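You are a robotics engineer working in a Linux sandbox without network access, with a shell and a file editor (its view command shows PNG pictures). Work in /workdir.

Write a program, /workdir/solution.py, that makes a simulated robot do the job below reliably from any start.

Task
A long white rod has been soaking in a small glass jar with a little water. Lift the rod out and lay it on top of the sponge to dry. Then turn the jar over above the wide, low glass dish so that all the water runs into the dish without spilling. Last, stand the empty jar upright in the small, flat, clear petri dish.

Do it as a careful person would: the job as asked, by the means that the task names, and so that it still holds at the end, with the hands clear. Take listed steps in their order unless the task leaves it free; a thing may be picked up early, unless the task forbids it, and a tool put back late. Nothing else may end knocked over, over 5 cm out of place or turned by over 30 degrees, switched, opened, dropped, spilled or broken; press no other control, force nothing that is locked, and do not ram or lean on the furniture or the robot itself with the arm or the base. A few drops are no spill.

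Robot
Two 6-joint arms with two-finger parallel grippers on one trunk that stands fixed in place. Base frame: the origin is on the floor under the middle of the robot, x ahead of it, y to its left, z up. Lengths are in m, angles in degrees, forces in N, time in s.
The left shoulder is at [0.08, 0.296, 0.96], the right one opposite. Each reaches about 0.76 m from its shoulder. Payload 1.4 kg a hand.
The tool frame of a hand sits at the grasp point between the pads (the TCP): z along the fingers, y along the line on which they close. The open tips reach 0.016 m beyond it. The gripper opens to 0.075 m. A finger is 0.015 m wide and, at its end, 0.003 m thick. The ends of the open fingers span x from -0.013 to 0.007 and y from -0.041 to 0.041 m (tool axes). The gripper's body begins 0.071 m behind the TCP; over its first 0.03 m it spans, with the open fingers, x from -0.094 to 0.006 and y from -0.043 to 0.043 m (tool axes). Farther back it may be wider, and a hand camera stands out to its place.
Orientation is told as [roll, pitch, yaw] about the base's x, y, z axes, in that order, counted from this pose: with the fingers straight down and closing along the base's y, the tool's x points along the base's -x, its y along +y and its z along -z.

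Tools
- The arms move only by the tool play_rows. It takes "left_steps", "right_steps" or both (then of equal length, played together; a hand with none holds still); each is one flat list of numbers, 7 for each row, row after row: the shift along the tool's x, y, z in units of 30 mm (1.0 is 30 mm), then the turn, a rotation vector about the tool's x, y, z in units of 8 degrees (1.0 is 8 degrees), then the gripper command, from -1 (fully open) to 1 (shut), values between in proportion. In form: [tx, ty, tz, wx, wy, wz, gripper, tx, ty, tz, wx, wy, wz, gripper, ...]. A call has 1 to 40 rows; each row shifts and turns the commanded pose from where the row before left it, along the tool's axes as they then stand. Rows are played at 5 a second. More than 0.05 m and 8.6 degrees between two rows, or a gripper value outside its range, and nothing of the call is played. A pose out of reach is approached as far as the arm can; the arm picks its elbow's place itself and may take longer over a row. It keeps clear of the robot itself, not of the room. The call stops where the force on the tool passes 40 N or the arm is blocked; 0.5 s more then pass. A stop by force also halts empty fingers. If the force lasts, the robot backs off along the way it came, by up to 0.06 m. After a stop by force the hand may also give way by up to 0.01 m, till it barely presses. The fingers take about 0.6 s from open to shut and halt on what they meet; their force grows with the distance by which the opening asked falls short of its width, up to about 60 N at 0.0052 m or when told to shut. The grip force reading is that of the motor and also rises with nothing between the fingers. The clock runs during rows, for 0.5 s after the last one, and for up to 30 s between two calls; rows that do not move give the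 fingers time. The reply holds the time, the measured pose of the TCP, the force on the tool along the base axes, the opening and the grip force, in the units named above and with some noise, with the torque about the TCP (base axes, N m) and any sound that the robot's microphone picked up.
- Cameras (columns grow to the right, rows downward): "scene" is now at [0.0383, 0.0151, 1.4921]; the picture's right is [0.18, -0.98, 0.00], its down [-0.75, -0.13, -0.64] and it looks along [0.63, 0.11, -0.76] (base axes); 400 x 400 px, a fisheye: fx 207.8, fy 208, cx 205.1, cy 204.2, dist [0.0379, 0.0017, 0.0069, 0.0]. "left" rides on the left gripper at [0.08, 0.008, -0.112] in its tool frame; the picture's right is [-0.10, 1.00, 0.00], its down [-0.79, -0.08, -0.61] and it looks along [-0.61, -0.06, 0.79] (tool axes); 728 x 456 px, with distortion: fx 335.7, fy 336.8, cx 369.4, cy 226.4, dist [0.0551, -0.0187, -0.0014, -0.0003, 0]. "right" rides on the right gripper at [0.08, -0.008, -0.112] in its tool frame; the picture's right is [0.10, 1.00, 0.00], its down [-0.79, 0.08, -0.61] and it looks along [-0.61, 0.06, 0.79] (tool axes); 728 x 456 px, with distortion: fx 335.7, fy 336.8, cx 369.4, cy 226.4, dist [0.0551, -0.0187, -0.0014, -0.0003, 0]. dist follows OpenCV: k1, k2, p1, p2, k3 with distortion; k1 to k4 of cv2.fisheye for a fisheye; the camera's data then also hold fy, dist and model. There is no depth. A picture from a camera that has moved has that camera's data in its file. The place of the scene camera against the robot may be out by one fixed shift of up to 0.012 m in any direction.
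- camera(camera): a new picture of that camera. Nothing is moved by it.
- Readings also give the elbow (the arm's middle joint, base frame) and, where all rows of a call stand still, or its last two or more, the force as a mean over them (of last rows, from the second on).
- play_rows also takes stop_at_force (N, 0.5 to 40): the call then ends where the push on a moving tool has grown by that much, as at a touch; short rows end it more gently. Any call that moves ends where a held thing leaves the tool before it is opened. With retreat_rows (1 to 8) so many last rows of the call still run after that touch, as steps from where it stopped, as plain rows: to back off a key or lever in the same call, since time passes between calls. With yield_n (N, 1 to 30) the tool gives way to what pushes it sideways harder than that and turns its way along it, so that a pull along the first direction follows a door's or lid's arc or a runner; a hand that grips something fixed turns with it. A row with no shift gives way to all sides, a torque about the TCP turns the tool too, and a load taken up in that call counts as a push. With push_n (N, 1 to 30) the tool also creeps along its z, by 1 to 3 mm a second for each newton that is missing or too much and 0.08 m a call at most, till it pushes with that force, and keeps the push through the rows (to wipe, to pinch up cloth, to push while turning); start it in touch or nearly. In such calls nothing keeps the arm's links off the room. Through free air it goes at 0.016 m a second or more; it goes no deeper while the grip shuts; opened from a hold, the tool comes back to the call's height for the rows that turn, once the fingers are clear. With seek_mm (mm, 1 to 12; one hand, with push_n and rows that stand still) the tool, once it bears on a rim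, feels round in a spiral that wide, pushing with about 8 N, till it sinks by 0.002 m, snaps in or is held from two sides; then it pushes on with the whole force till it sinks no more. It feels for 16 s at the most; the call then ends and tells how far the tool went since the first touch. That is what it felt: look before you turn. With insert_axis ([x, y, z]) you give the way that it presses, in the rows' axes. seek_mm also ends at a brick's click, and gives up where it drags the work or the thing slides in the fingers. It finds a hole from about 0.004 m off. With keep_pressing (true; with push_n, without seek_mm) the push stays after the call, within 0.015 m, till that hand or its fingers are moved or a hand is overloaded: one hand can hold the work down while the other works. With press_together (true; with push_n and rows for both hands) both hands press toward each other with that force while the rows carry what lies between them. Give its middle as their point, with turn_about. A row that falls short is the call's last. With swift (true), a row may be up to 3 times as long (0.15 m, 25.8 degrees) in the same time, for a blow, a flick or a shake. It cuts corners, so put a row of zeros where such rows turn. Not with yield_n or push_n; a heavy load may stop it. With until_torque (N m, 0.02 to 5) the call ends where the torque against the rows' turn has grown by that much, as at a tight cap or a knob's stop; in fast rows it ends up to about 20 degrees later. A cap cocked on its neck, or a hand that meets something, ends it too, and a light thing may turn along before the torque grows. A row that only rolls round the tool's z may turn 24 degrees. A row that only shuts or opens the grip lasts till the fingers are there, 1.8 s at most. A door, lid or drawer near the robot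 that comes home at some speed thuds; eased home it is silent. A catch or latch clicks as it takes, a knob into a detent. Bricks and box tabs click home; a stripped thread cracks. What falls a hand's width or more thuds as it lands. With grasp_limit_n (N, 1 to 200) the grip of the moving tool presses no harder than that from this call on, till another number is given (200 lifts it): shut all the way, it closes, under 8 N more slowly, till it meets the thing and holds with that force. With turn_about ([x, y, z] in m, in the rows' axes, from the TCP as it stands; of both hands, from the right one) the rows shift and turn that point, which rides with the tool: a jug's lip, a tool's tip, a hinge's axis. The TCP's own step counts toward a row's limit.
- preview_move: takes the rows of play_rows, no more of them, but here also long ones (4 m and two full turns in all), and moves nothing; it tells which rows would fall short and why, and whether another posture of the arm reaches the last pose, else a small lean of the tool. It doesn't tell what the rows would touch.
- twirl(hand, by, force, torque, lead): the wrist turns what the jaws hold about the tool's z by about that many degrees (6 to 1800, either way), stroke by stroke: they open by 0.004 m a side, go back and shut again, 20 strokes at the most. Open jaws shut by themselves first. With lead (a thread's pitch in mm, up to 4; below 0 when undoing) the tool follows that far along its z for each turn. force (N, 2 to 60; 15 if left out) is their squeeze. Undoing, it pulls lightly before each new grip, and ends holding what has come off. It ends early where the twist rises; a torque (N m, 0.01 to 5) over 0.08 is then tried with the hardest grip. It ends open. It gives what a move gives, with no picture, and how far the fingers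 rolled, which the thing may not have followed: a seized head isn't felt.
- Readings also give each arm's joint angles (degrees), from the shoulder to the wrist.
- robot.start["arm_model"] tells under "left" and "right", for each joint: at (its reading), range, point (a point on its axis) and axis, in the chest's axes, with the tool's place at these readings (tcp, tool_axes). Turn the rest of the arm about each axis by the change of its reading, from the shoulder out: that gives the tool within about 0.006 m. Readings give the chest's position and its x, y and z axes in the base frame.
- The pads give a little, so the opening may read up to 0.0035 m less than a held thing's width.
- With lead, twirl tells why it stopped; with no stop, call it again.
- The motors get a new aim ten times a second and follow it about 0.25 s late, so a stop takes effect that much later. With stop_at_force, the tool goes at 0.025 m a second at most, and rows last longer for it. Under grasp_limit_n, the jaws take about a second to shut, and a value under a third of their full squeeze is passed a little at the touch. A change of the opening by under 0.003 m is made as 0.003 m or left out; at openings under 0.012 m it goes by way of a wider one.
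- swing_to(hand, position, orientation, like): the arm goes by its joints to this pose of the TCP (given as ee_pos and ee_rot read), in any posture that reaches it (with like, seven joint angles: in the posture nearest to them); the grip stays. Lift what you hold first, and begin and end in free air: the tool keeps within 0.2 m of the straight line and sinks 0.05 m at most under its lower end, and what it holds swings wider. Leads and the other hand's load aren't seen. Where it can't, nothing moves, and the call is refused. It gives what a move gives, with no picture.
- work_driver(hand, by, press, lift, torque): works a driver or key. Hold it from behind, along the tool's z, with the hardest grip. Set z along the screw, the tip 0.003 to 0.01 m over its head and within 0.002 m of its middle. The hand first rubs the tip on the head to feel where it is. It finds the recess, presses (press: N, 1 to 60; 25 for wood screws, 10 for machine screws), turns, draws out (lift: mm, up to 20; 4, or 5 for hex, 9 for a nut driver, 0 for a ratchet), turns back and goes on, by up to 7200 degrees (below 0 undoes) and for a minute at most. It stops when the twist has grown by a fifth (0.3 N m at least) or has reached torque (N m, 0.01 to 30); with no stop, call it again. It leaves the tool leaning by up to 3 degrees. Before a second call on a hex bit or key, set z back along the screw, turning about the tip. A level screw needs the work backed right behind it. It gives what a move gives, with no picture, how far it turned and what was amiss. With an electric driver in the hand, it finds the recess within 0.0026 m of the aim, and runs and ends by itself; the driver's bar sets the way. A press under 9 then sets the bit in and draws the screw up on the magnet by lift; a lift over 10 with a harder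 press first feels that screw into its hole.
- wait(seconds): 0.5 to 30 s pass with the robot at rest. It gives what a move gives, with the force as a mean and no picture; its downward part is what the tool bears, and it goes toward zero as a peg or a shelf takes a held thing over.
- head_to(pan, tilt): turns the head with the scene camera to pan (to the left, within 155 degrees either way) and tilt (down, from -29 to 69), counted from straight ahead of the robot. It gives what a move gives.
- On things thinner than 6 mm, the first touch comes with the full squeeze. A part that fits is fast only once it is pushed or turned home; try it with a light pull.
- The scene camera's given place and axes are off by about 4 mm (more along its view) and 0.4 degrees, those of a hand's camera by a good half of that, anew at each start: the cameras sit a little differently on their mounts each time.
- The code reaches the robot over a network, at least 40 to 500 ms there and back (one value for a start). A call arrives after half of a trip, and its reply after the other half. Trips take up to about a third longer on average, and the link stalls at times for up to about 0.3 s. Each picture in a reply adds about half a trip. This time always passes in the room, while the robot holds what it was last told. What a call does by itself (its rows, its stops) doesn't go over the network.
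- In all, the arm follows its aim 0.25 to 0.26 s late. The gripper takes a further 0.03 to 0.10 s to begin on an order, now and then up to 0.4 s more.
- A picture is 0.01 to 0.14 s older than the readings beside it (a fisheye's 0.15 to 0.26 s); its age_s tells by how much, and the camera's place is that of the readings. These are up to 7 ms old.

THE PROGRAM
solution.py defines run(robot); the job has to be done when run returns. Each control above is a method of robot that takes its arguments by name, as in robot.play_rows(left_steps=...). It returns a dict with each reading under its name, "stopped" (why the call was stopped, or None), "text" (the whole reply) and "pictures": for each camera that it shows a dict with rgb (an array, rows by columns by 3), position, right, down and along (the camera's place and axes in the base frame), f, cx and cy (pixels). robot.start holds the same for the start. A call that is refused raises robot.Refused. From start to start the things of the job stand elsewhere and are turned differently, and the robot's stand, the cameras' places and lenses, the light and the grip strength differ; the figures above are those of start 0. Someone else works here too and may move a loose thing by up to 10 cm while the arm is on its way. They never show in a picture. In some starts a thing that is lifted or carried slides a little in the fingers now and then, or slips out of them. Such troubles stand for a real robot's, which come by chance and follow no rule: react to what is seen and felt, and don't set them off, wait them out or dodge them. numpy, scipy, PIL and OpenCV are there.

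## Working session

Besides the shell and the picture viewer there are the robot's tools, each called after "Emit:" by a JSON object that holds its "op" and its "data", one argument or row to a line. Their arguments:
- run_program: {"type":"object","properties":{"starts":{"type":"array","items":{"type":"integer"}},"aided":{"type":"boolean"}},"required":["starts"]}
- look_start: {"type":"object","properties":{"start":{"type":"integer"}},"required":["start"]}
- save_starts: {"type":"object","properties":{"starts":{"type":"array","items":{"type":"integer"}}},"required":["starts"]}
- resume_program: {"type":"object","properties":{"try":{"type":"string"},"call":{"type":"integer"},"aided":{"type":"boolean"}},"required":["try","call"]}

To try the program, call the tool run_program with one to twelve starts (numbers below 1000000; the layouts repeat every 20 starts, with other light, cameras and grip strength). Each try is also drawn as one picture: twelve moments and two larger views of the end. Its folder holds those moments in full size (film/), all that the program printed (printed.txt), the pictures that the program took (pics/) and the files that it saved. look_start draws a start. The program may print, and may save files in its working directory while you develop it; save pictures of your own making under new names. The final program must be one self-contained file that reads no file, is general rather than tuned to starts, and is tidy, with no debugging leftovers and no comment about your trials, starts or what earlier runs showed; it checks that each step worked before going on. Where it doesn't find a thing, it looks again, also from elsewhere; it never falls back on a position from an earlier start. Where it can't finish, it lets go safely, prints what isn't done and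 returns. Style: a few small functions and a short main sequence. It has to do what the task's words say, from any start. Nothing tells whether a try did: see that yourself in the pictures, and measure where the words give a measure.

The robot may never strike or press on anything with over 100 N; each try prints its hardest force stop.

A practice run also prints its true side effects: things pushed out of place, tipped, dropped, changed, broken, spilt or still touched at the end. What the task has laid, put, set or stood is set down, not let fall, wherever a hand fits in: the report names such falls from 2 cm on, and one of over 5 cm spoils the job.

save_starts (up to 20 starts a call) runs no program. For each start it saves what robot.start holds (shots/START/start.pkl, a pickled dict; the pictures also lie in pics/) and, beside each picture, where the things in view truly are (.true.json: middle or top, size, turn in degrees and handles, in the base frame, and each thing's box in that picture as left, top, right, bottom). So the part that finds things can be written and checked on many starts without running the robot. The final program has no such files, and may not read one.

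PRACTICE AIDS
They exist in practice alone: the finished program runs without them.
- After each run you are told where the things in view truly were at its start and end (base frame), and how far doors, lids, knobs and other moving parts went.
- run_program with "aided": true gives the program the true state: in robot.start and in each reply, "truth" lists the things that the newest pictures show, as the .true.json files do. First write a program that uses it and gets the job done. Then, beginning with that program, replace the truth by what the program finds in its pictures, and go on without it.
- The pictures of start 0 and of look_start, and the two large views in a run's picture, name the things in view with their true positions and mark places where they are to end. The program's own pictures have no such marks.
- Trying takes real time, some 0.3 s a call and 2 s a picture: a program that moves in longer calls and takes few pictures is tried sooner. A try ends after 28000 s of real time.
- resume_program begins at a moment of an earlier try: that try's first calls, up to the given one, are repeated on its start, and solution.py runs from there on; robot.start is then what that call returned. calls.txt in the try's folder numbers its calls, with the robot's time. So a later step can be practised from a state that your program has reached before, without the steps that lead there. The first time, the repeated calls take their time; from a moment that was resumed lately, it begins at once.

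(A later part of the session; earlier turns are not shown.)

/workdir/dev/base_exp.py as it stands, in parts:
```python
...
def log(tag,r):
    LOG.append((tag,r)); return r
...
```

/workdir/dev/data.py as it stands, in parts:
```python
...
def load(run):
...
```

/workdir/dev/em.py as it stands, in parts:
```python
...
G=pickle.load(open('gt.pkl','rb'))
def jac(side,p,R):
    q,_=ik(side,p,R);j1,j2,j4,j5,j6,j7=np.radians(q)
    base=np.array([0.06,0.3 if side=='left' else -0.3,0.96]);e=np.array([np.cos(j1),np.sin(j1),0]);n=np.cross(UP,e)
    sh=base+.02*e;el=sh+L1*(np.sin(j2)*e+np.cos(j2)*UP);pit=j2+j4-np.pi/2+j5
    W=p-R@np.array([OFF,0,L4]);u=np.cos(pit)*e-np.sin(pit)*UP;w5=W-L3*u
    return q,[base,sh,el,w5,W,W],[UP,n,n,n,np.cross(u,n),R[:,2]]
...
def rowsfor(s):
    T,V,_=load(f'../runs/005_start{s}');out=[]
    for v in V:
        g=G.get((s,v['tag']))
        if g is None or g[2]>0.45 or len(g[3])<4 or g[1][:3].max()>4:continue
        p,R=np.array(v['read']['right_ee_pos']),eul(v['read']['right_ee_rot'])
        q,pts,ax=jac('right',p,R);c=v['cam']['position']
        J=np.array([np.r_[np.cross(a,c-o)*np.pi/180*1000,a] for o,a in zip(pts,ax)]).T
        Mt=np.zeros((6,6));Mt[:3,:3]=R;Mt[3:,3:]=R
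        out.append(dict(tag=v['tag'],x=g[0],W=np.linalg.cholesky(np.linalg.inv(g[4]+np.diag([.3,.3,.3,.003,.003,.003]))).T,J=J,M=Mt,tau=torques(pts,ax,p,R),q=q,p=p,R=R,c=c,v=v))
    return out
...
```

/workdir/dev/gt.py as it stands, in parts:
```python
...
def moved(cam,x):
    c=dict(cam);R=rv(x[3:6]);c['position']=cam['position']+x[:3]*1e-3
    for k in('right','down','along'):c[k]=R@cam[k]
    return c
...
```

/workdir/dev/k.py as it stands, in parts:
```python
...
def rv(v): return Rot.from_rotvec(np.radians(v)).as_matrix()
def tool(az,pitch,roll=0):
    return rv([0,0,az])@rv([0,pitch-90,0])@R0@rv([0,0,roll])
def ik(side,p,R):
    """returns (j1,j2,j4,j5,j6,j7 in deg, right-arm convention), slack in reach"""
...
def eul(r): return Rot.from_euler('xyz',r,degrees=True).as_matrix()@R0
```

View /tmp/a.png

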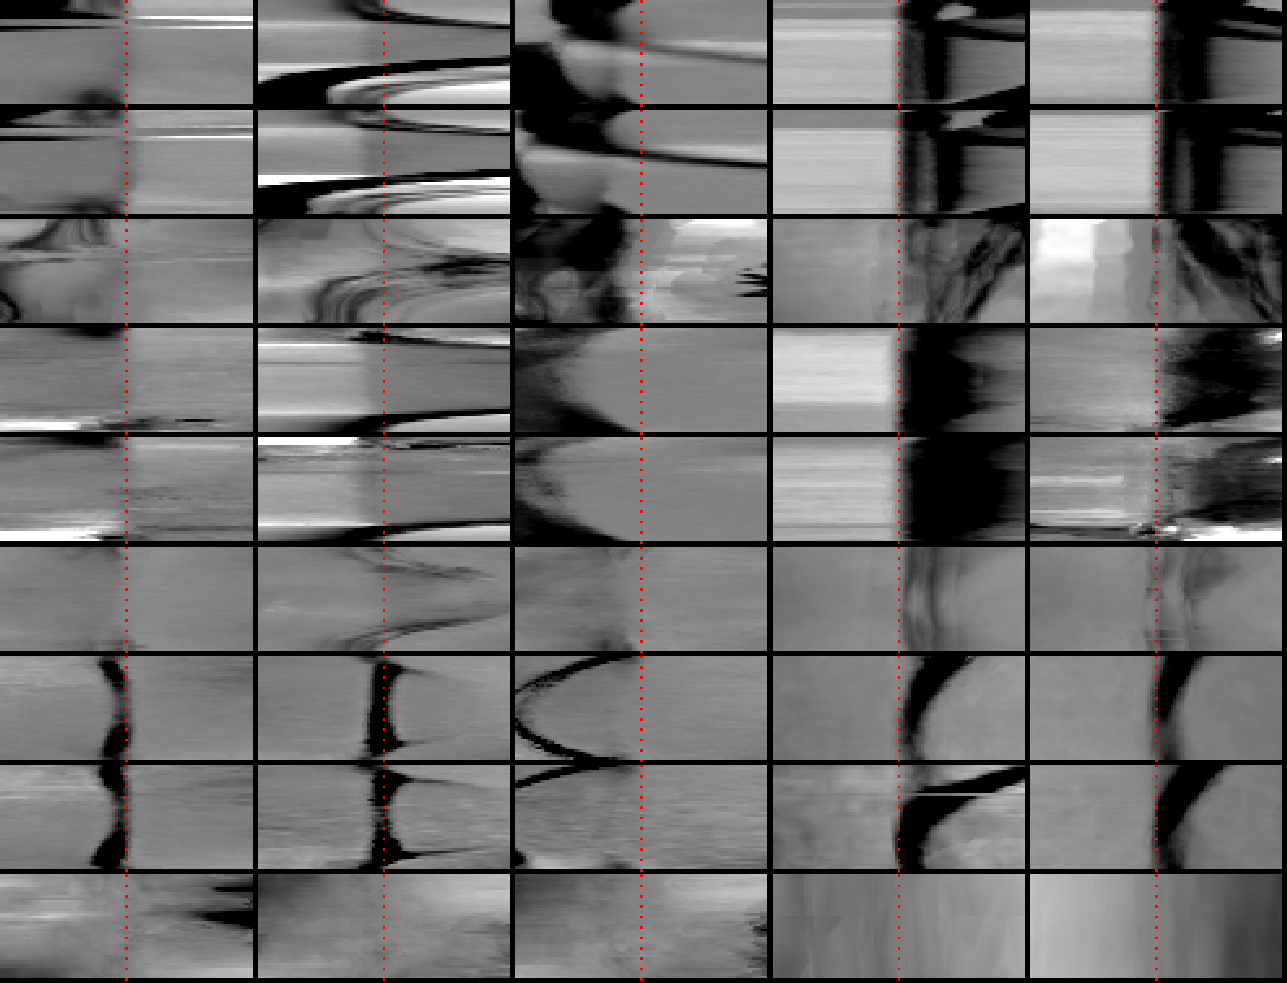

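```bash
cd /workdir/dev; cat > p1_geo.py <<'E'
"""Lay the rod on the sponge, empty the jar into the wide dish, stand the jar in the petri dish.

The arm's readings are some degrees off, so every picture is matched against the known
shapes of the things; a Kalman filter learns their places and the arm's error together.
Lengths are in m; angles are in radians unless a name or a docstring says degrees.
"""
import itertools

import cv2
import numpy as np
from scipy.ndimage import map_coordinates
from scipy.optimize import least_squares
from scipy.spatial.transform import Rotation

DEG = np.pi / 180
UP = np.array([0.0, 0.0, 1.0])

TABLE = 0.88
JAR_R, JAR_H, JAR_WALL, JAR_FLOOR = 0.033, 0.110, 0.003, 0.008
DISH_R, DISH_H = 0.100, 0.085
PETRI_R, PETRI_H = 0.044, 0.014
SPONGE_HALF, SPONGE_H, SCOURER = np.array([0.046, 0.031]), 0.032, 0.007
ROD_R, ROD_HALF, ROD_LEAN = 0.004, 0.100, 26 * DEG

ARM_BASE = {"left": np.array([0.06, 0.3, 0.96]), "right": np.array([0.06, -0.3, 0.96])}
SHOULDER, UPPER_ARM, FOREARM, FOREARM_BEND, WRIST = 0.02, 0.264, 0.2522, 13.76 * DEG, 0.074
WRIST_TO_TCP = np.array([0.044, 0.0, 0.1663])
JOINT_LOW = np.array([-140, -88, 2, -88, -88, -118]) * DEG
JOINT_HIGH = np.array([140, 118, 175, 88, 88, 118]) * DEG
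FINGERS_DOWN = np.diag([-1.0, 1.0, -1.0])


# ---------------------------------------------------------------- geometry

def vec(*parts):
    """Stack broadcastable components along a new last axis."""
    return np.stack(np.broadcast_arrays(*parts), -1)


def unit(v):
    return v / (np.linalg.norm(v, axis=-1, keepdims=True) + 1e-12)


def level(azimuth):
    return vec(np.cos(azimuth), np.sin(azimuth), 0.0)


def bearing(v):
    return np.arctan2(v[..., 1], v[..., 0])


def at(xy, height=0.0):
    """The point at that height above a place on the table."""
    return vec(xy[..., 0], xy[..., 1], TABLE + height)


def turn(rotvec):
    return Rotation.from_rotvec(rotvec).as_matrix()


def facing(azimuth, pitch, roll=0.0):
    """Tool axes with the fingers toward azimuth, pitched down from level, then rolled."""
    return Rotation.from_euler("ZYZ", vec(azimuth, pitch + np.pi / 2, roll)).as_matrix()


def arm_points(side, q):
    """Shoulder, elbow, wrist hinge and wrist centre for joint angles q."""
    out = level(q[..., 0])
    fore = q[..., 1] + q[..., 2] - np.pi / 2
    points = [ARM_BASE[side] + SHOULDER * out]
    for length, pitch in ((UPPER_ARM, q[..., 1] - np.pi / 2), (FOREARM, fore - FOREARM_BEND),
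                          (WRIST, fore + q[..., 3])):
        points.append(points[-1] + length * (np.cos(pitch)[..., None] * out - np.sin(pitch)[..., None] * UP))
    return points


def tool_pose(side, q):
    """Place and axes of the TCP for joint angles q."""
    axes = facing(q[..., 0], q[..., 1:4].sum(-1) - np.pi / 2)
    axes = axes @ Rotation.from_euler("XZ", vec(-q[..., 4], q[..., 5])).as_matrix()
    return arm_points(side, q)[-1] + axes @ WRIST_TO_TCP, axes


def joints(side, pos, axes):
    """Joint angles for a pose of the TCP; the arm is stretched where the pose is too far."""
    wrist = pos - axes @ WRIST_TO_TCP - ARM_BASE[side]
    azimuth, fingers = bearing(wrist), axes[:, 2]
    out, across = level(azimuth), level(azimuth + np.pi / 2)
    pitch = np.arctan2(-fingers[2], fingers @ out)
    ahead, above = wrist @ out - SHOULDER - WRIST * np.cos(pitch), wrist[2] + WRIST * np.sin(pitch)
    span = np.hypot(ahead, above)
    inner = [np.arccos(np.clip((a * a + span * span - b * b) / (2 * a * span), -1, 1))
             for a, b in ((UPPER_ARM, FOREARM), (FOREARM, UPPER_ARM))]
    shoulder = np.pi / 2 - np.arctan2(above, ahead) - inner[0]
    elbow = inner[0] + inner[1] + FOREARM_BEND
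    unrolled = facing(azimuth, pitch)[:, 0]
    roll = np.arctan2(axes[:, 0] @ np.cross(fingers, unrolled), axes[:, 0] @ unrolled)
    return np.array([azimuth, shoulder, elbow, pitch + np.pi / 2 - shoulder - elbow,
                     np.arcsin(np.clip(fingers @ across, -1, 1)), roll])


E
cat > p2_vis.py <<'E'
# ---------------------------------------------------------------- outlines
# An outline function maps many guesses of a thing's place (one a row) and the eye to curves.
# Each curve runs so that the picture's darker side is on its left, and names its kind of edge.

SHADE, GREEN, TINT, LINE = range(4)


def arc(centre, radius, start, end, count):
    angles = np.linspace(start, end, count, axis=-1)
    return centre[:, None] + radius * level(angles)


def stroke(start, end, count):
    return np.linspace(start, end, count, axis=1)


def glass_outline(place, eye, radius, height, kind):
    """Both sides and both halves of the rim of an upright glass."""
    foot, top = at(place), at(place, height)
    near = bearing(eye - foot)
    half = np.arccos(radius / np.maximum(np.linalg.norm((eye - foot)[:, :2], axis=1), 1.01 * radius))
    right, left = foot + radius * level(near + half), foot + radius * level(near - half)
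    low, high = 0.12 * height * UP, 0.96 * height * UP
    return [(stroke(right + low, right + high, 15), SHADE), (stroke(left + high, left + low, 15), SHADE),
            (arc(top, radius - 0.001, near + 2.0, near + 2 * np.pi - 2.0, 11), kind),
            (arc(top, radius - JAR_WALL, near + 1.0, near - 1.0, 13), kind)]


def jar_outline(place, eye):
    near = bearing(eye - at(place))
    floor = arc(at(place, JAR_FLOOR), JAR_R - JAR_WALL, near - 1.1, near + 1.1, 13)
    return glass_outline(place, eye, JAR_R, JAR_H, SHADE) + [(floor, SHADE)]


def dish_outline(place, eye):
    near = bearing(eye - at(place))
    floor = arc(at(place, 0.004), DISH_R - 0.002, near - 1.1, near + 1.1, 13)
    return glass_outline(place, eye, DISH_R, DISH_H, TINT) + [(floor, TINT)]


def petri_outline(place, eye):
    start = np.zeros(len(place))
    return [(arc(at(place, PETRI_H), PETRI_R - 0.0008, start, start + 2 * np.pi, 49), LINE)]


def sponge_outline(place, eye):
    """The green layer: its upper edge on the far sides, its lower edge on the near ones."""
    curves = []
    for quarter in range(4):
        out, along = (level(place[:, 2] + k * np.pi / 2) for k in (quarter, quarter + 1))
        middle = at(place, SPONGE_H) + SPONGE_HALF[quarter % 2] * out
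        middle[:, 2] -= SCOURER * (((eye - middle) * out).sum(-1) > 0)
        half = (SPONGE_HALF[1 - quarter % 2] - 0.008) * along
        curves.append((stroke(middle - half, middle + half, 11), GREEN))
    return curves


OUTLINES = {"sponge": sponge_outline, "jar": jar_outline, "dish": dish_outline, "petri": petri_outline}


# ---------------------------------------------------------------- pictures

class View:
    """A picture, prepared for matching outlines against it."""

    def __init__(self, name, picture, q=None):
        self.name, self.lens, self.q = name, picture, q
        self.eye = np.array(picture["position"])
        self.axes = np.array([picture[k] for k in ("right", "down", "along")]).T
        red, green, blue = cv2.split(cv2.GaussianBlur(picture["rgb"].astype(np.float32), (0, 0), 0.8) + 10)
        shade = np.log(red + green + blue)
        self.layers = {SHADE: shade / 0.02, LINE: shade / 0.015, TINT: np.log(blue) / 0.015,
                       GREEN: -np.clip(np.log(green / red), -0.1, 0.25) / 0.1}

    def pose(self, errors):
        """The camera's true place and axes for each row of errors of its carrier."""
        if self.q is None:
            return self.eye + errors[:, :3], turn(errors[:, 3:]) @ self.axes
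        pos, axes = tool_pose(self.name, self.q)
        true_pos, true_axes = tool_pose(self.name, self.q + errors)
        twist = true_axes @ axes.T
        return true_pos + twist @ (self.eye - pos), twist @ self.axes

    def pixels(self, points):
        """Pixels of points given in the camera's own axes."""
        x, y, z = np.moveaxis(points, -1, 0)
        k = self.lens["dist"]
        if self.lens["model"] == "fisheye":
            r = np.hypot(x, y) + 1e-9
            angle = np.arctan2(r, z)
            scale = angle * np.polyval([k[3], k[2], k[1], k[0], 1], angle ** 2) / r
            u, v = x * scale, y * scale
        else:
            x, y = x / np.maximum(z, 1e-3), y / np.maximum(z, 1e-3)
            r2 = np.minimum(x * x + y * y, 2.5)
            scale = np.polyval([k[4], k[1], k[0], 1], r2) + 2 * (k[2] * y + k[3] * x) * (r2 < 2.5)
            u, v = x * scale + k[3] * r2, y * scale + k[2] * r2
        return vec(self.lens["f"] * u + self.lens["cx"], self.lens["fy"] * v + self.lens["cy"])

    def trace(self, outline, guesses):
        """Pixels, normals toward the brighter side and kinds along an outline, for rows of
        guesses that hold the six errors of the camera's carrier and then the thing's place."""
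        eye, axes = self.pose(guesses[:, :6])
        spots, normals, kinds = [], [], []
        for points, kind in outline(guesses[:, 6:], eye):
            uv = self.pixels((points - eye[:, None]) @ axes)
            step = np.gradient(uv, axis=1)
            spots.append(uv)
            normals.append(unit(vec(-step[..., 1], step[..., 0])))
            kinds += [kind] * uv.shape[1]
        return np.concatenate(spots, 1), np.concatenate(normals, 1), np.array(kinds)

    def contrast(self, spots, normals, kinds, reach=1.5):
        """How strongly the picture shows the expected edge at each spot; nan outside it."""
        out = np.empty(spots.shape[:-1])
        for kind in set(kinds):
            def sample(shift):
                uv = spots[:, kinds == kind] + shift * normals[:, kinds == kind]
                return map_coordinates(self.layers[kind], [uv[..., 1], uv[..., 0]], order=1, cval=np.nan)
            bright, dark = sample(reach), sample(-reach)
            if kind == LINE:
                bright, dark = np.minimum(bright, dark), sample(0)
            out[:, kinds == kind] = bright - dark
        return out

    def match(self, outline, guesses, reach=1.5):
        """From -1 to 1: the share of each guessed outline that the picture bears out."""
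        scores = []
        for part in np.array_split(guesses, len(guesses) // 2000 + 1):
            contrast = np.nan_to_num(self.contrast(*self.trace(outline, part), reach))
            scores.append(np.tanh(contrast).mean(1))
        return np.concatenate(scores)


def search(view, outline, mean, cov, spread, count):
    """The best of many random guesses, bred over some rounds, and how well it matches."""
    random = np.random.default_rng(0)
    spread = np.r_[np.zeros(6), spread]
    weight = np.linalg.inv(cov + np.diag(spread ** 2))
    guesses = random.multivariate_normal(mean, cov, count) + random.uniform(-1, 1, (count, len(mean))) * spread
    jitter = 0.3 * cov + np.diag(spread ** 2) * 8 / count ** (2 / max(np.count_nonzero(spread), 2))
    for keep, reach in ((60, 3.0), (20, 2.5), (8, 2.0), (4, 1.5), (1, 1.5)):
        surprise = np.einsum("ij,jk,ik->i", guesses - mean, weight, guesses - mean)
        best = guesses[np.argsort(0.003 * surprise - view.match(outline, guesses, reach))[:keep]]
        offspring = np.repeat(best, 1800 // keep, 0)
        guesses = np.vstack([best, offspring + random.multivariate_normal(0 * mean, jitter, len(offspring))])
        jitter = jitter * 0.4
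    return best[0], view.match(outline, best)[0]


def refine(view, outline, guess, mean, cov):
    """Fit an outline to the nearest edges, held by a prior; the fit and its covariance."""
    root = np.linalg.cholesky(cov)
    z = np.linalg.solve(root, guess - mean)
    for window in (4.0, 3.0, 2.0):
        spots, normals, kinds = view.trace(outline, (mean + root @ z)[None])
        shifts = np.arange(-window, window + 0.1, 0.25)
        line = spots + shifts[:, None, None] * normals
        contrast = np.nan_to_num(view.contrast(line, np.broadcast_to(normals, line.shape), kinds, 1.2))
        peak = (contrast * np.exp(-0.5 * (shifts[:, None] / window) ** 2)).argmax(0)
        edges = spots[0] + shifts[peak, None] * normals[0]
        trust = np.tanh(np.maximum(contrast.max(0), 0) / 2) * (abs(shifts[peak]) < window)

        def misfit(z):
            gaps = ((view.trace(outline, (mean + root @ z)[None])[0][0] - edges) * normals[0]).sum(-1)
            return np.r_[trust * gaps / (1 + (gaps / window * 3) ** 2) ** 0.35, z]
        fit = least_squares(misfit, z, diff_step=1e-4, max_nfev=8)
        z = fit.x
    return mean + root @ z, root @ np.linalg.inv(fit.jac.T @ fit.jac) @ root.T


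E
cat p1_geo.py p2_vis.py > sol.py; cat > t1.py <<'E'
import sol,kin,numpy as np,time
from em import *
rng=np.random.default_rng(0)
for i in range(3):
    p=np.array([.5,-.1,1.05])+rng.normal(size=3)*.03;R=tool(*(rng.normal(size=3)*25+[10,30,0]))
    q=sol.joints('right',p,R);print(np.degrees(q)-ik('right',p,R)[0],sol.tool_pose('right',q)[0]-p,abs(sol.tool_pose('right',q)[1]-R).max())
print(abs(sol.facing(.3,.5,.2)-tool(*np.degrees([.3,.5,.2]))).max())
NM={'sponge':'sponge','jar':'rod jar','dish':'crystallising dish','petri':'petri dish'}
import pickle
for s in range(20):
    st=pickle.load(open(f'../shots/{s}/start.pkl','rb'));T={x['name']:x for x in json.load(open(f'../shots/{s}/pics/000_scene.true.json'))['things']}
    v=sol.View('scene',st['pictures']['scene']);out=[];t=time.time()
    for n in NM:
        k=3 if n=='sponge' else 2
        mean=np.r_[np.zeros(6),.6,0,0][:6+k];cov=np.diag(np.r_[[.003]*3,[.003]*3,[.002,.002,.05][:k]]**2)
        g,sc=sol.search(v,sol.OUTLINES[n],mean,cov,[.25,.42,1.6][:k],30000)
        e=(g[6:8]-g[:2]-T[NM[n]]['centre'][:2])*1000
        out.append(f'{n} {sc:.2f} {e[0]:5.0f} {e[1]:5.0f}')
    print(s,' | '.join(out),round(time.time()-t,1))
E
python3 t1.py
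```

```text
[ 0.      0.0088 -0.008  -0.0008 -0.      0.    ] [ 0. -0.  0.] 2.220446049250313e-16
[ 0.      0.0089 -0.0117  0.0028  0.     -0.    ] [0. 0. 0.] 2.220446049250313e-16
[ 0.      0.0094 -0.0064 -0.003   0.      0.    ] [-0. -0.  0.] 2.3592239273284576e-16
4.440892098500626e-16
0 sponge 0.97     0    -6 | jar 0.88     6    -7 | dish 0.90     9   -10 | petri 0.09   116  -107 1.8
1 sponge 0.95    -8     2 | jar 0.92    -2     1 | dish 0.95    -1     3 | petri 0.20    88   -74 2.0
2 sponge 0.98     2     4 | jar 0.87     7     3 | dish 0.99     8     3 | petri 0.23    38  -144 1.9
3 sponge 0.97     6     3 | jar 0.92     4     2 | dish 1.00     7     3 | petri 0.45    -2     3 1.9
4 sponge 0.86   -13    10 | jar 0.89   -14     7 | dish 0.98   -13     7 | petri 0.07   187   -63 1.8
5 sponge 0.96   -15     8 | jar 0.91   -12     6 | dish 0.97   -10     4 | petri -0.00   111   -88 1.9
6 sponge 0.97    -7    -9 | jar 0.93   -11    -8 | dish 0.99    -3   -11 | petri 0.16   218   -73 2.0
7 sponge 0.98    -6    25 | jar 0.91     0    20 | dish 0.97    -2    23 | petri 0.15    79   -50 1.9
8 sponge 0.94   -10    10 | jar 0.83   164  -252 | dish 0.97    -4     6 | petri 0.19   150   -33 1.9
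9 sponge 0.94    -1    -6 | jar 0.89     1    -9 | dish 0.92     5    -6 | petri -0.08   215   -74 2.2
10 sponge 0.95     4    -7 | jar 0.95   -77  -397 | dish 0.99     5    -7 | petri 0.65    15    -7 1.9
11 sponge 0.95    -2    -9 | jar 0.90     3    -8 | dish 0.98     3   -10 | petri -0.03   180   -21 1.9
12 sponge 0.95    -3    -3 | jar 0.90    -0    -7 | dish 0.82    -1    -3 | petri 0.18   174   -29 1.8
13 sponge 0.98    -7    -9 | jar 0.86   -11   -11 | dish 0.75   211  -535 | petri 0.17   123  -112 1.9
14 sponge 0.93   -14    -2 | jar 0.92   -13    -1 | dish 0.97    -9    -5 | petri 0.08   176   -77 2.0
15 sponge 0.87     3    -9 | jar 0.90  -197    28 | dish 0.94     8    -6 | petri 0.55     8    -7 2.0
16 sponge 0.97    -1     5 | jar 0.87    -6     3 | dish 0.92    -2     0 | petri 0.20   205   -27 1.9
17 sponge 0.96    -8   -10 | jar 0.91    -9   -10 | dish 0.83    -5    -9 | petri 0.62    -5    -9 1.9
18 sponge 0.92     1    -4 | jar 0.89     3    -2 | dish 0.97    -0    -3 | petri 0.33   206   -83 2.0
19 sponge 0.97     4     3 | jar 0.80  -223   419 | dish 0.99     6     2 | petri 0.33   191   -95 1.9
```

```bash
cd /workdir/dev; python3 - <<'E'
s=open('p2_vis.py').read()
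s=s.replace('''SHADE, GREEN, TINT, LINE = range(4)''','''SHADE, GREEN, TINT, LINE, EITHER = range(5)''')
s=s.replace('''OUTLINES = {"sponge": sponge_outline, "jar": jar_outline, "dish": dish_outline, "petri": petri_outline}
''','''def bar_outline(start, end, eye, kind):
    """The two flanks of a piece of the rod."""
    flank = ROD_R * unit(np.cross(end - start, eye - start))
    return [(stroke(start + flank, end + flank, 18), kind), (stroke(end - flank, start - flank, 18), kind)]


def leaning_rod(place):
    """Upper end and upward direction of the rod in the jar, from (x, y, azimuth, lean)."""
    lean = place[..., 3:]
    up = np.sin(lean) * level(place[..., 2]) + np.cos(lean) * UP
    on_rim = at(place, JAR_H) + (JAR_R - JAR_WALL - ROD_R / np.cos(lean)) * level(place[..., 2])
    return on_rim + (2 * ROD_HALF - (JAR_H - JAR_FLOOR - 0.002) / np.cos(lean)) * up, up


def leaning_outline(place, eye):
    """The jar with the rod in it; the rod's end tells a lean toward the eye from one away."""
    top, up = leaning_rod(place)
    flank = 0.5 * ROD_R * unit(np.cross(up, eye - top))
    return (jar_outline(place, eye) + bar_outline(top - 0.15 * up, top - 0.004 * up, eye, EITHER)
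            + [(stroke(top + flank, top - flank, 6), EITHER)])
''')
s=s.replace('''        self.layers = {SHADE: shade / 0.02, LINE: shade / 0.015, TINT: np.log(blue) / 0.015,
''','''        dark = cv2.dilate(np.uint8(shade < np.percentile(shade, 90) - 1.0), np.ones((3, 3), np.uint8))
        clear = np.where(dark, np.nan, 1.0)
        self.layers = {SHADE: clear * shade / 0.02, LINE: clear * shade / 0.015,
                       TINT: clear * np.log(blue) / 0.015, EITHER: shade / 0.1,
''')
s=s.replace('''            out[:, kinds == kind] = bright - dark
''','''            out[:, kinds == kind] = abs(bright - dark) if kind == EITHER else bright - dark
''')
s=s.replace('''            contrast = np.nan_to_num(self.contrast(*self.trace(outline, part), reach))
            scores.append(np.tanh(contrast).mean(1))
''','''            contrast = np.tanh(self.contrast(*self.trace(outline, part), reach))
            scores.append(np.nansum(contrast, 1) / np.maximum(np.isfinite(contrast).sum(1), 0.85 * contrast.shape[1]))
''')
open('p2_vis.py','w').write(s)
E
cat > p3_world.py <<'E'
# ---------------------------------------------------------------- what is known

SLOTS = {"scene": range(0, 6), "left": range(6, 12), "right": range(12, 18), "sponge": [18, 19, 20],
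         "jar": [21, 22], "rod in jar": [21, 22, 23, 24], "dish": [25, 26], "petri": [27, 28]}
# outline, least match, how far to search round the last known place, how well a search tells the place
THINGS = {"sponge": (sponge_outline, 0.55, [0.12, 0.12, 1.6], [0.02, 0.02, 0.2]),
          "jar": (jar_outline, 0.55, [0.12, 0.12], [0.02, 0.02]),
          "rod in jar": (leaning_outline, 0.55, [0, 0, 3.2, 0], [0, 0, 0.3, 0.02]),
          "dish": (dish_outline, 0.55, [0.12, 0.12], [0.02, 0.02]),
          "petri": (petri_outline, 0.35, [0.12, 0.12], [0.02, 0.02])}
SAG = np.array([0, 0.6, -0.6, 1.0, 0, 0])


class World:
    """Kalman filter over the errors of the head and the arms, and the places of the things."""

    def __init__(self):
        self.mean, self.cov = np.zeros(29), np.eye(29) * 1e-6
        self.set("scene", 0, np.diag([0.008] * 3 + [0.4 * DEG] * 3) ** 2)
        for side in ARM_BASE:
            self.set(side, SAG * DEG, (np.diag([0.8, 0.7, 0.8, 1.2, 1.5, 2.0]) ** 2 + 6 * np.outer(SAG, SAG)) * DEG ** 2)
        self["rod in jar"] = [0, 0, 0, ROD_LEAN]
        self.known = set()

    def __getitem__(self, name):
        return self.mean[SLOTS[name]]

    def __setitem__(self, name, value):
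        self.mean[SLOTS[name]] = value

    def set(self, name, value, cov):
        """Start afresh on those parts of an entry for which cov gives a spread."""
        fresh = np.diag(cov) > 0
        slots = np.array(SLOTS[name])[fresh]
        self.mean[slots] = np.broadcast_to(value, fresh.shape)[fresh]
        self.cov[slots], self.cov[:, slots] = 0, 0
        self.cov[np.ix_(slots, slots)] = cov[np.ix_(fresh, fresh)]

    def loosen(self, name, sigma):
        self.cov[SLOTS[name], SLOTS[name]] += np.square(sigma)

    def belief(self, view, name):
        slots = [*SLOTS[view.name], *SLOTS[name]]
        return slots, self.mean[slots], self.cov[np.ix_(slots, slots)]

    def locate(self, view, name, anywhere=False):
        """Find a thing at or near its last place, or anywhere in reach, and learn from it."""
        outline, enough, spread, sigma = THINGS[name]
        slots, mean, cov = self.belief(view, name)
        near, near_score = search(view, outline, mean, cov, 0 * mean[6:], 2000) if name in self.known else (mean, -1)
        if anywhere:
            mean[6:8], spread = [0.6, 0.0], [0.25, 0.42, *spread[2:]]
        far, far_score = search(view, outline, mean, cov, spread, 40000 if anywhere else 12000)
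        self.last = near_score, far_score
        if max(near_score, far_score) < enough:
            return False
        if far_score > near_score + 0.08:
            near = far
            self.set(name, far[6:], np.diag(sigma) ** 2)
        slots, mean, cov = self.belief(view, name)
        fit, fit_cov = refine(view, outline, near, mean, cov)
        gain = self.cov[:, slots] @ np.linalg.inv(cov)
        self.mean += gain @ (fit - mean)
        self.cov += gain @ (fit_cov - cov) @ gain.T
        self.known.add(name)
        return True


E
cat p1_geo.py p2_vis.py p3_world.py > sol.py; cat > t2.py <<'E'
import sol,time,sys
from em import *
NM={'sponge':'sponge','jar':'rod jar','rod in jar':'rod jar','dish':'crystallising dish','petri':'petri dish'}
for s in map(int,sys.argv[1:]):
    T,V,_=load(f'../runs/005_start{s}');w=sol.World();lastq=None
    for v in V:
        if v['tag'] not in('scene','s0','s1','j1','j2','j4','j5','p1','q1','q2'):continue
        t=time.time();q=None;cam=v['cam'];tc=None
        if v['side']=='right':
            q=sol.joints('right',np.array(v['read']['right_ee_pos']),eul(v['read']['right_ee_rot']))
            w.loosen('right',0.25*sol.DEG)
            g=G.get((s,v['tag']))
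            if g is not None and g[2]<.45: tc=moved(cam,g[0])
        view=sol.View(v['side'],cam,q);out=[];ok={}
        for n in ('sponge','jar','dish','petri','rod in jar'):
            if q is None and n=='petri':continue
            ok[n]=w.locate(view,n,n not in w.known and n!='rod in jar'),w.last
        eye,ax=view.pose(w[v['side']][None]);eye,ax=eye[0],ax[0]
        for n in ok:
            P=sol.at(w[n],.05);Tt=np.r_[T[NM[n]]['centre'][:2],.93]
            if tc is not None:
                A=np.array([tc[k] for k in('right','down','along')]).T
                e=A@(ax.T@(P-eye))-(Tt-tc['position']);a=np.degrees(q[0]);e=rv([0,0,-a])@e
            else:e=P-Tt
            e*=1000
            out.append(f"{n[:3]}{'*' if ok[n][0] else ' '}{ok[n][1][0]:5.2f}{ok[n][1][1]:5.2f} "+(f"{e[0]:3.0f} {e[1]:3.0f} {e[2]:3.0f}" if n!='rod in jar' else f"{(np.degrees(w[n][2])+180)%360-180:.0f} {np.degrees(w[n][3]):.1f}"))
        re=Rot.from_matrix(ax@A.T).as_rotvec(degrees=True).round(1) if tc is not None else ''
        print(s,v['tag'][:2],'|'.join(out),re,round(time.time()-t,1))
E
python3 t2.py 5 6 8 2
```

```text
5 sc spo*-1.00 0.96  -4   8   0|jar*-1.00 0.91  -5   7   0|dis*-1.00 0.97  -2   8   0|rod*-1.00 0.86 -164 26.1  2.6
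5 s0 spo* 0.81 0.81   1   0  -1|jar* 0.76 0.78   1   1  -0|dis* 0.71 0.71   1   2   0|pet*-1.00 0.78   0   1  -1|rod* 0.57 0.67 -88 25.8 [-0.2  0.2 -0.5] 3.2
5 s1 spo* 0.79 0.76   0  -0  -1|jar* 0.81 0.83   1   0  -0|dis* 0.98 0.98   2   1   0|pet* 0.85 0.82   0  -0  -1|rod* 0.82 0.87 -100 25.3 [-0.2  0.  -0.2] 3.0
5 j1 spo* 0.60 0.60   0  -0  -1|jar* 0.79 0.78   1  -0  -0|dis* 0.79 0.84   2   1   0|pet* 0.79 0.73   0   0  -1|rod* 0.79 0.81 -100 25.4 [-0.1  0.  -0. ] 2.9
5 j2 spo  0.39 0.38  -2  -1   2|jar* 0.83 0.83  -2  -0   1|dis* 0.74 0.78  -2   1   2|pet* 0.53 0.40  -1  -0   1|rod* 0.83 0.83 -99 25.3 [-0.1 -0.4 -0.4] 2.6
5 j4 spo  0.27 0.26  -1  -0   0|jar* 0.95 0.93  -0  -0   0|dis* 0.50 0.58   7   2  -0|pet  0.32 0.32  -1   0   0|rod* 0.83 0.93 -48 25.4 [ 0.1  0.  -0.1] 2.7
5 j5 spo  0.00 0.10  -1  -1   1|jar* 0.93 0.91  -1  -0   0|dis  0.52 0.49   6   3  -0|pet  0.24 0.24  -1   0   1|rod* 0.92 0.92 -48 25.5 [ 0.2 -0.3 -0.2] 2.5
5 p1 spo* 0.57 0.57   1   0  -2|jar  0.50 0.51   1   0  -1|dis  0.00 0.30   8   5   0|pet* 0.89 0.87   0   0  -1|rod* 0.72 0.72 -48 25.5 [-0.3  0.7  0.2] 2.4
5 q1 spo* 0.79 0.79   1   0  -1|jar* 0.72 0.71   1   0  -1|dis* 0.73 0.77   7   5  -1|pet* 0.74 0.75  -0   1  -1|rod* 0.74 0.75 -48 25.5 [-0.   0.3  0.2] 2.8
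5 q2 spo* 0.59 0.60  -1  -1   0|jar* 0.94 0.94  -1  -0   0|dis* 0.54 0.56   4   4   1|pet* 0.68 0.71  -1  -0   0|rod* 0.79 0.81 -48 25.6 [-0. -0. -0.] 2.9
6 sc spo*-1.00 0.97   4 -10   0|jar*-1.00 0.88   4  -8   0|dis*-1.00 0.98   5  -9   0|rod*-1.00 0.86 -47 26.2  2.5
6 s0 spo* 0.86 0.87   1   1  -1|jar* 0.81 0.83   3   1  -1|dis* 0.76 0.76   2   3   0|pet -1.00 0.09 -508 339   0|rod* 0.87 0.87 -45 26.1 [-0.3 -0.1 -0.3] 3.1
6 s1 spo* 0.89 0.89   0   0  -0|jar* 0.78 0.79   1   0  -0|dis* 0.97 0.98   1   2   1|pet*-1.00 0.60   1  -0  -1|rod* 0.85 0.85 -45 26.3 [-0.2 -0.1 -0.3] 3.3
6 j1 spo* 0.89 0.87   1   1  -2|jar* 0.77 0.79   2   0  -1|dis* 0.93 0.96   3   2  -2|pet* 0.41 0.41   1  -0  -2|rod* 0.83 0.83 -45 26.3 [-0.   0.2 -0. ] 2.8
6 j2 spo* 0.66 0.63  -0   1  -0|jar* 0.84 0.87   1   0   0|dis* 0.75 0.77   1   2  -0|pet  0.00 0.05  -0  -0   0|rod* 0.87 0.87 -45 26.4 [ 0.1  0.1 -0. ] 2.8
6 j4 spo  0.47 0.47  -1   1  -1|jar* 0.95 0.96  -0   0   1|dis  0.44 0.48   2   2   2|pet  0.00 0.02  -2   0  -2|rod* 0.92 0.91 -45 26.4 [-0.6  0.7  0.2] 2.5
6 j5 spo  0.32 0.32  -2   1  -1|jar* 0.95 0.95  -1   0   1|dis  0.36 0.40   0   2   3|pet  0.00 0.02  -2   0  -3|rod* 0.90 0.90 -45 26.3 [-0.9  1.   0.1] 2.5
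6 p1 spo* 0.61 0.61  -0   1  -1|jar* 0.92 0.93   1   0  -1|dis  0.00 0.30   2   2  -2|pet  0.24 0.26  -0  -0   1|rod* 0.92 0.92 -45 26.3 [ 0.4 -0.1  0.2] 2.6
6 q1 spo* 0.88 0.88   0   0  -0|jar* 0.58 0.61   1   1   1|dis* 0.71 0.71   1   2   2|pet* 0.85 0.84   1  -0  -1|rod* 0.68 0.69 -45 26.3 [-0.4  0.6 -0.1] 2.9
6 q2 spo* 0.74 0.72   2   2  -1|jar* 0.85 0.85   3   1  -0|dis  0.51 0.52   3   3   1|pet* 0.71 0.71   2   1  -2|rod* 0.82 0.82 -45 26.3 [-0.4  0.4  0.1] 2.7
8 sc spo*-1.00 0.95  -2  12   0|jar*-1.00 0.92   1  11   0|dis*-1.00 0.97   2  11   0|rod*-1.00 0.85 -166 26.0  2.4
8 s0 spo* 0.79 0.78   6   3  -4|jar* 0.58 0.68  -9  -4  -3|dis* 0.98 0.97   7   6  -1|pet*-1.00 0.70   6  -1  -6|rod* 0.57 0.67 -106 30.1 [-0.7  0.1 -0.4] 3.2
8 s1 spo* 0.85 0.84   1   1  -0|jar* 0.59 0.74   4   0  -1|dis* 0.98 0.98   2   4   1|pet* 0.74 0.67   1  -2  -2|rod* 0.66 0.74 -45 26.6 [-0.4 -0.5 -0.3] 2.9
8 j1 spo* 0.74 0.74   0   1  -0|jar* 0.74 0.75   4   0  -1|dis* 0.99 0.99   1   3   1|pet* 0.50 0.37   1  -1  -1|rod* 0.77 0.76 -46 26.3 [-0.3 -0.4 -0.2] 3.0
8 j2 spo  0.51 0.51  -1   1   1|jar* 0.79 0.81   2  -0   1|dis* 0.98 0.99  -0   3   1|pet  0.24 0.24   0  -2   0|rod* 0.81 0.81 -45 26.4 [-0.1 -0.2 -0.1] 2.6
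8 j4 spo  0.39 0.38  -3   1   0|jar* 0.82 0.89  -1  -0   1|dis  0.54 0.54  -2   2  -0|pet  0.00 0.01  -3  -2   2|rod* 0.80 0.80 -46 26.2 [0.4 0.6 0. ] 2.4
8 j5 spo  0.28 0.28  -2   2  -1|jar* 0.69 0.75   0  -0   2|dis  0.43 0.47   0   2   1|pet  0.00 0.00  -3  -1  -0|rod* 0.73 0.75 -46 26.1 [-0.2  1.4  0.4] 2.4
8 p1 spo* 0.57 0.56   0   1  -2|jar  0.50 0.50   3  -0  -2|dis  0.00 0.36   3   2  -2|pet* 0.63 0.63   0  -1  -1|rod* 0.71 0.71 -45 26.2 [0.2 0.1 0.7] 2.4
8 q1 spo* 0.80 0.79   1   1  -1|jar* 0.68 0.82   3   2  -0|dis* 0.64 0.66   2   3   1|pet* 0.69 0.70   2  -0  -2|rod* 0.60 0.62 -45 26.2 [-0.5  0.5  0.2] 2.9
8 q2 spo* 0.74 0.71   1   1  -1|jar* 0.87 0.86   2   1   1|dis  0.47 0.47   2   3   1|pet* 0.59 0.52   2   0  -1|rod* 0.75 0.75 -45 26.2 [-0.4  0.8  0.3] 2.7
2 sc spo*-1.00 0.97  10   0   0|jar*-1.00 0.91  11   2   0|dis*-1.00 0.97  12   2   0|rod*-1.00 0.87 -164 26.0  2.4
2 s0 spo* 0.84 0.83   4   1  -1|jar* 0.84 0.84   4   2   0|dis* 0.72 0.72   2   3   1|pet*-1.00 0.71  -0   0  -0|rod* 0.55 0.83 -83 25.0 [-0.4 -0.  -0.5] 3.3
2 s1 spo* 0.92 0.91   2  -1  -1|jar* 0.83 0.79   3  -0  -1|dis* 0.99 0.99   2   1   0|pet* 0.85 0.85   0  -0  -1|rod* 0.70 0.86 -46 26.0 [-0.2 -0.2 -0.3] 3.0
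2 j1 spo* 0.72 0.72   1  -1  -1|jar* 0.81 0.83   2  -0  -0|dis* 0.96 0.97   1   1   2|pet* 0.82 0.79   0  -0  -1|rod* 0.84 0.84 -45 26.2 [-0.5 -0.1 -0.2] 3.2
2 j2 spo  0.35 0.34   0  -1  -0|jar* 0.85 0.89   1  -0   0|dis* 0.97 0.97   1   1   2|pet* 0.82 0.81  -1  -0  -0|rod* 0.86 0.86 -45 26.3 [-0.4  0.  -0.1] 2.9
2 j4 spo  0.01 0.11  -1  -1  -0|jar* 0.90 0.91  -2  -0   0|dis* 0.58 0.59  -2   1   1|pet* 0.70 0.73  -2  -0   0|rod* 0.87 0.87 -45 26.2 [-0.2  0.3 -0.2] 2.8
2 j5 spo  0.00 0.14  -2  -2 -30|jar* 0.86 0.87  -7  -2   3|dis  0.54 0.54  -9  -1  15|pet* 0.55 0.47  -9  -2  12|rod* 0.90 0.90 -45 26.1 [-8.7 14.9 -0.2] 2.7
2 p1 spo* 0.62 0.62   1   0  -1|jar  0.00 0.26   2   1  -1|dis  0.00 0.00   3   2  -0|pet* 0.53 0.52  -0  -1  -1|rod  0.00 0.00 -45 26.1 [-0.1  0.1  0.3] 2.1
2 q2 spo  0.00 0.15   8  -1   0|jar* 0.82 0.82   8   0   0|dis  0.42 0.42   9   1   0|pet* 0.57 0.55   7  -1   0|rod* 0.87 0.88 -45 26.1  2.7
```

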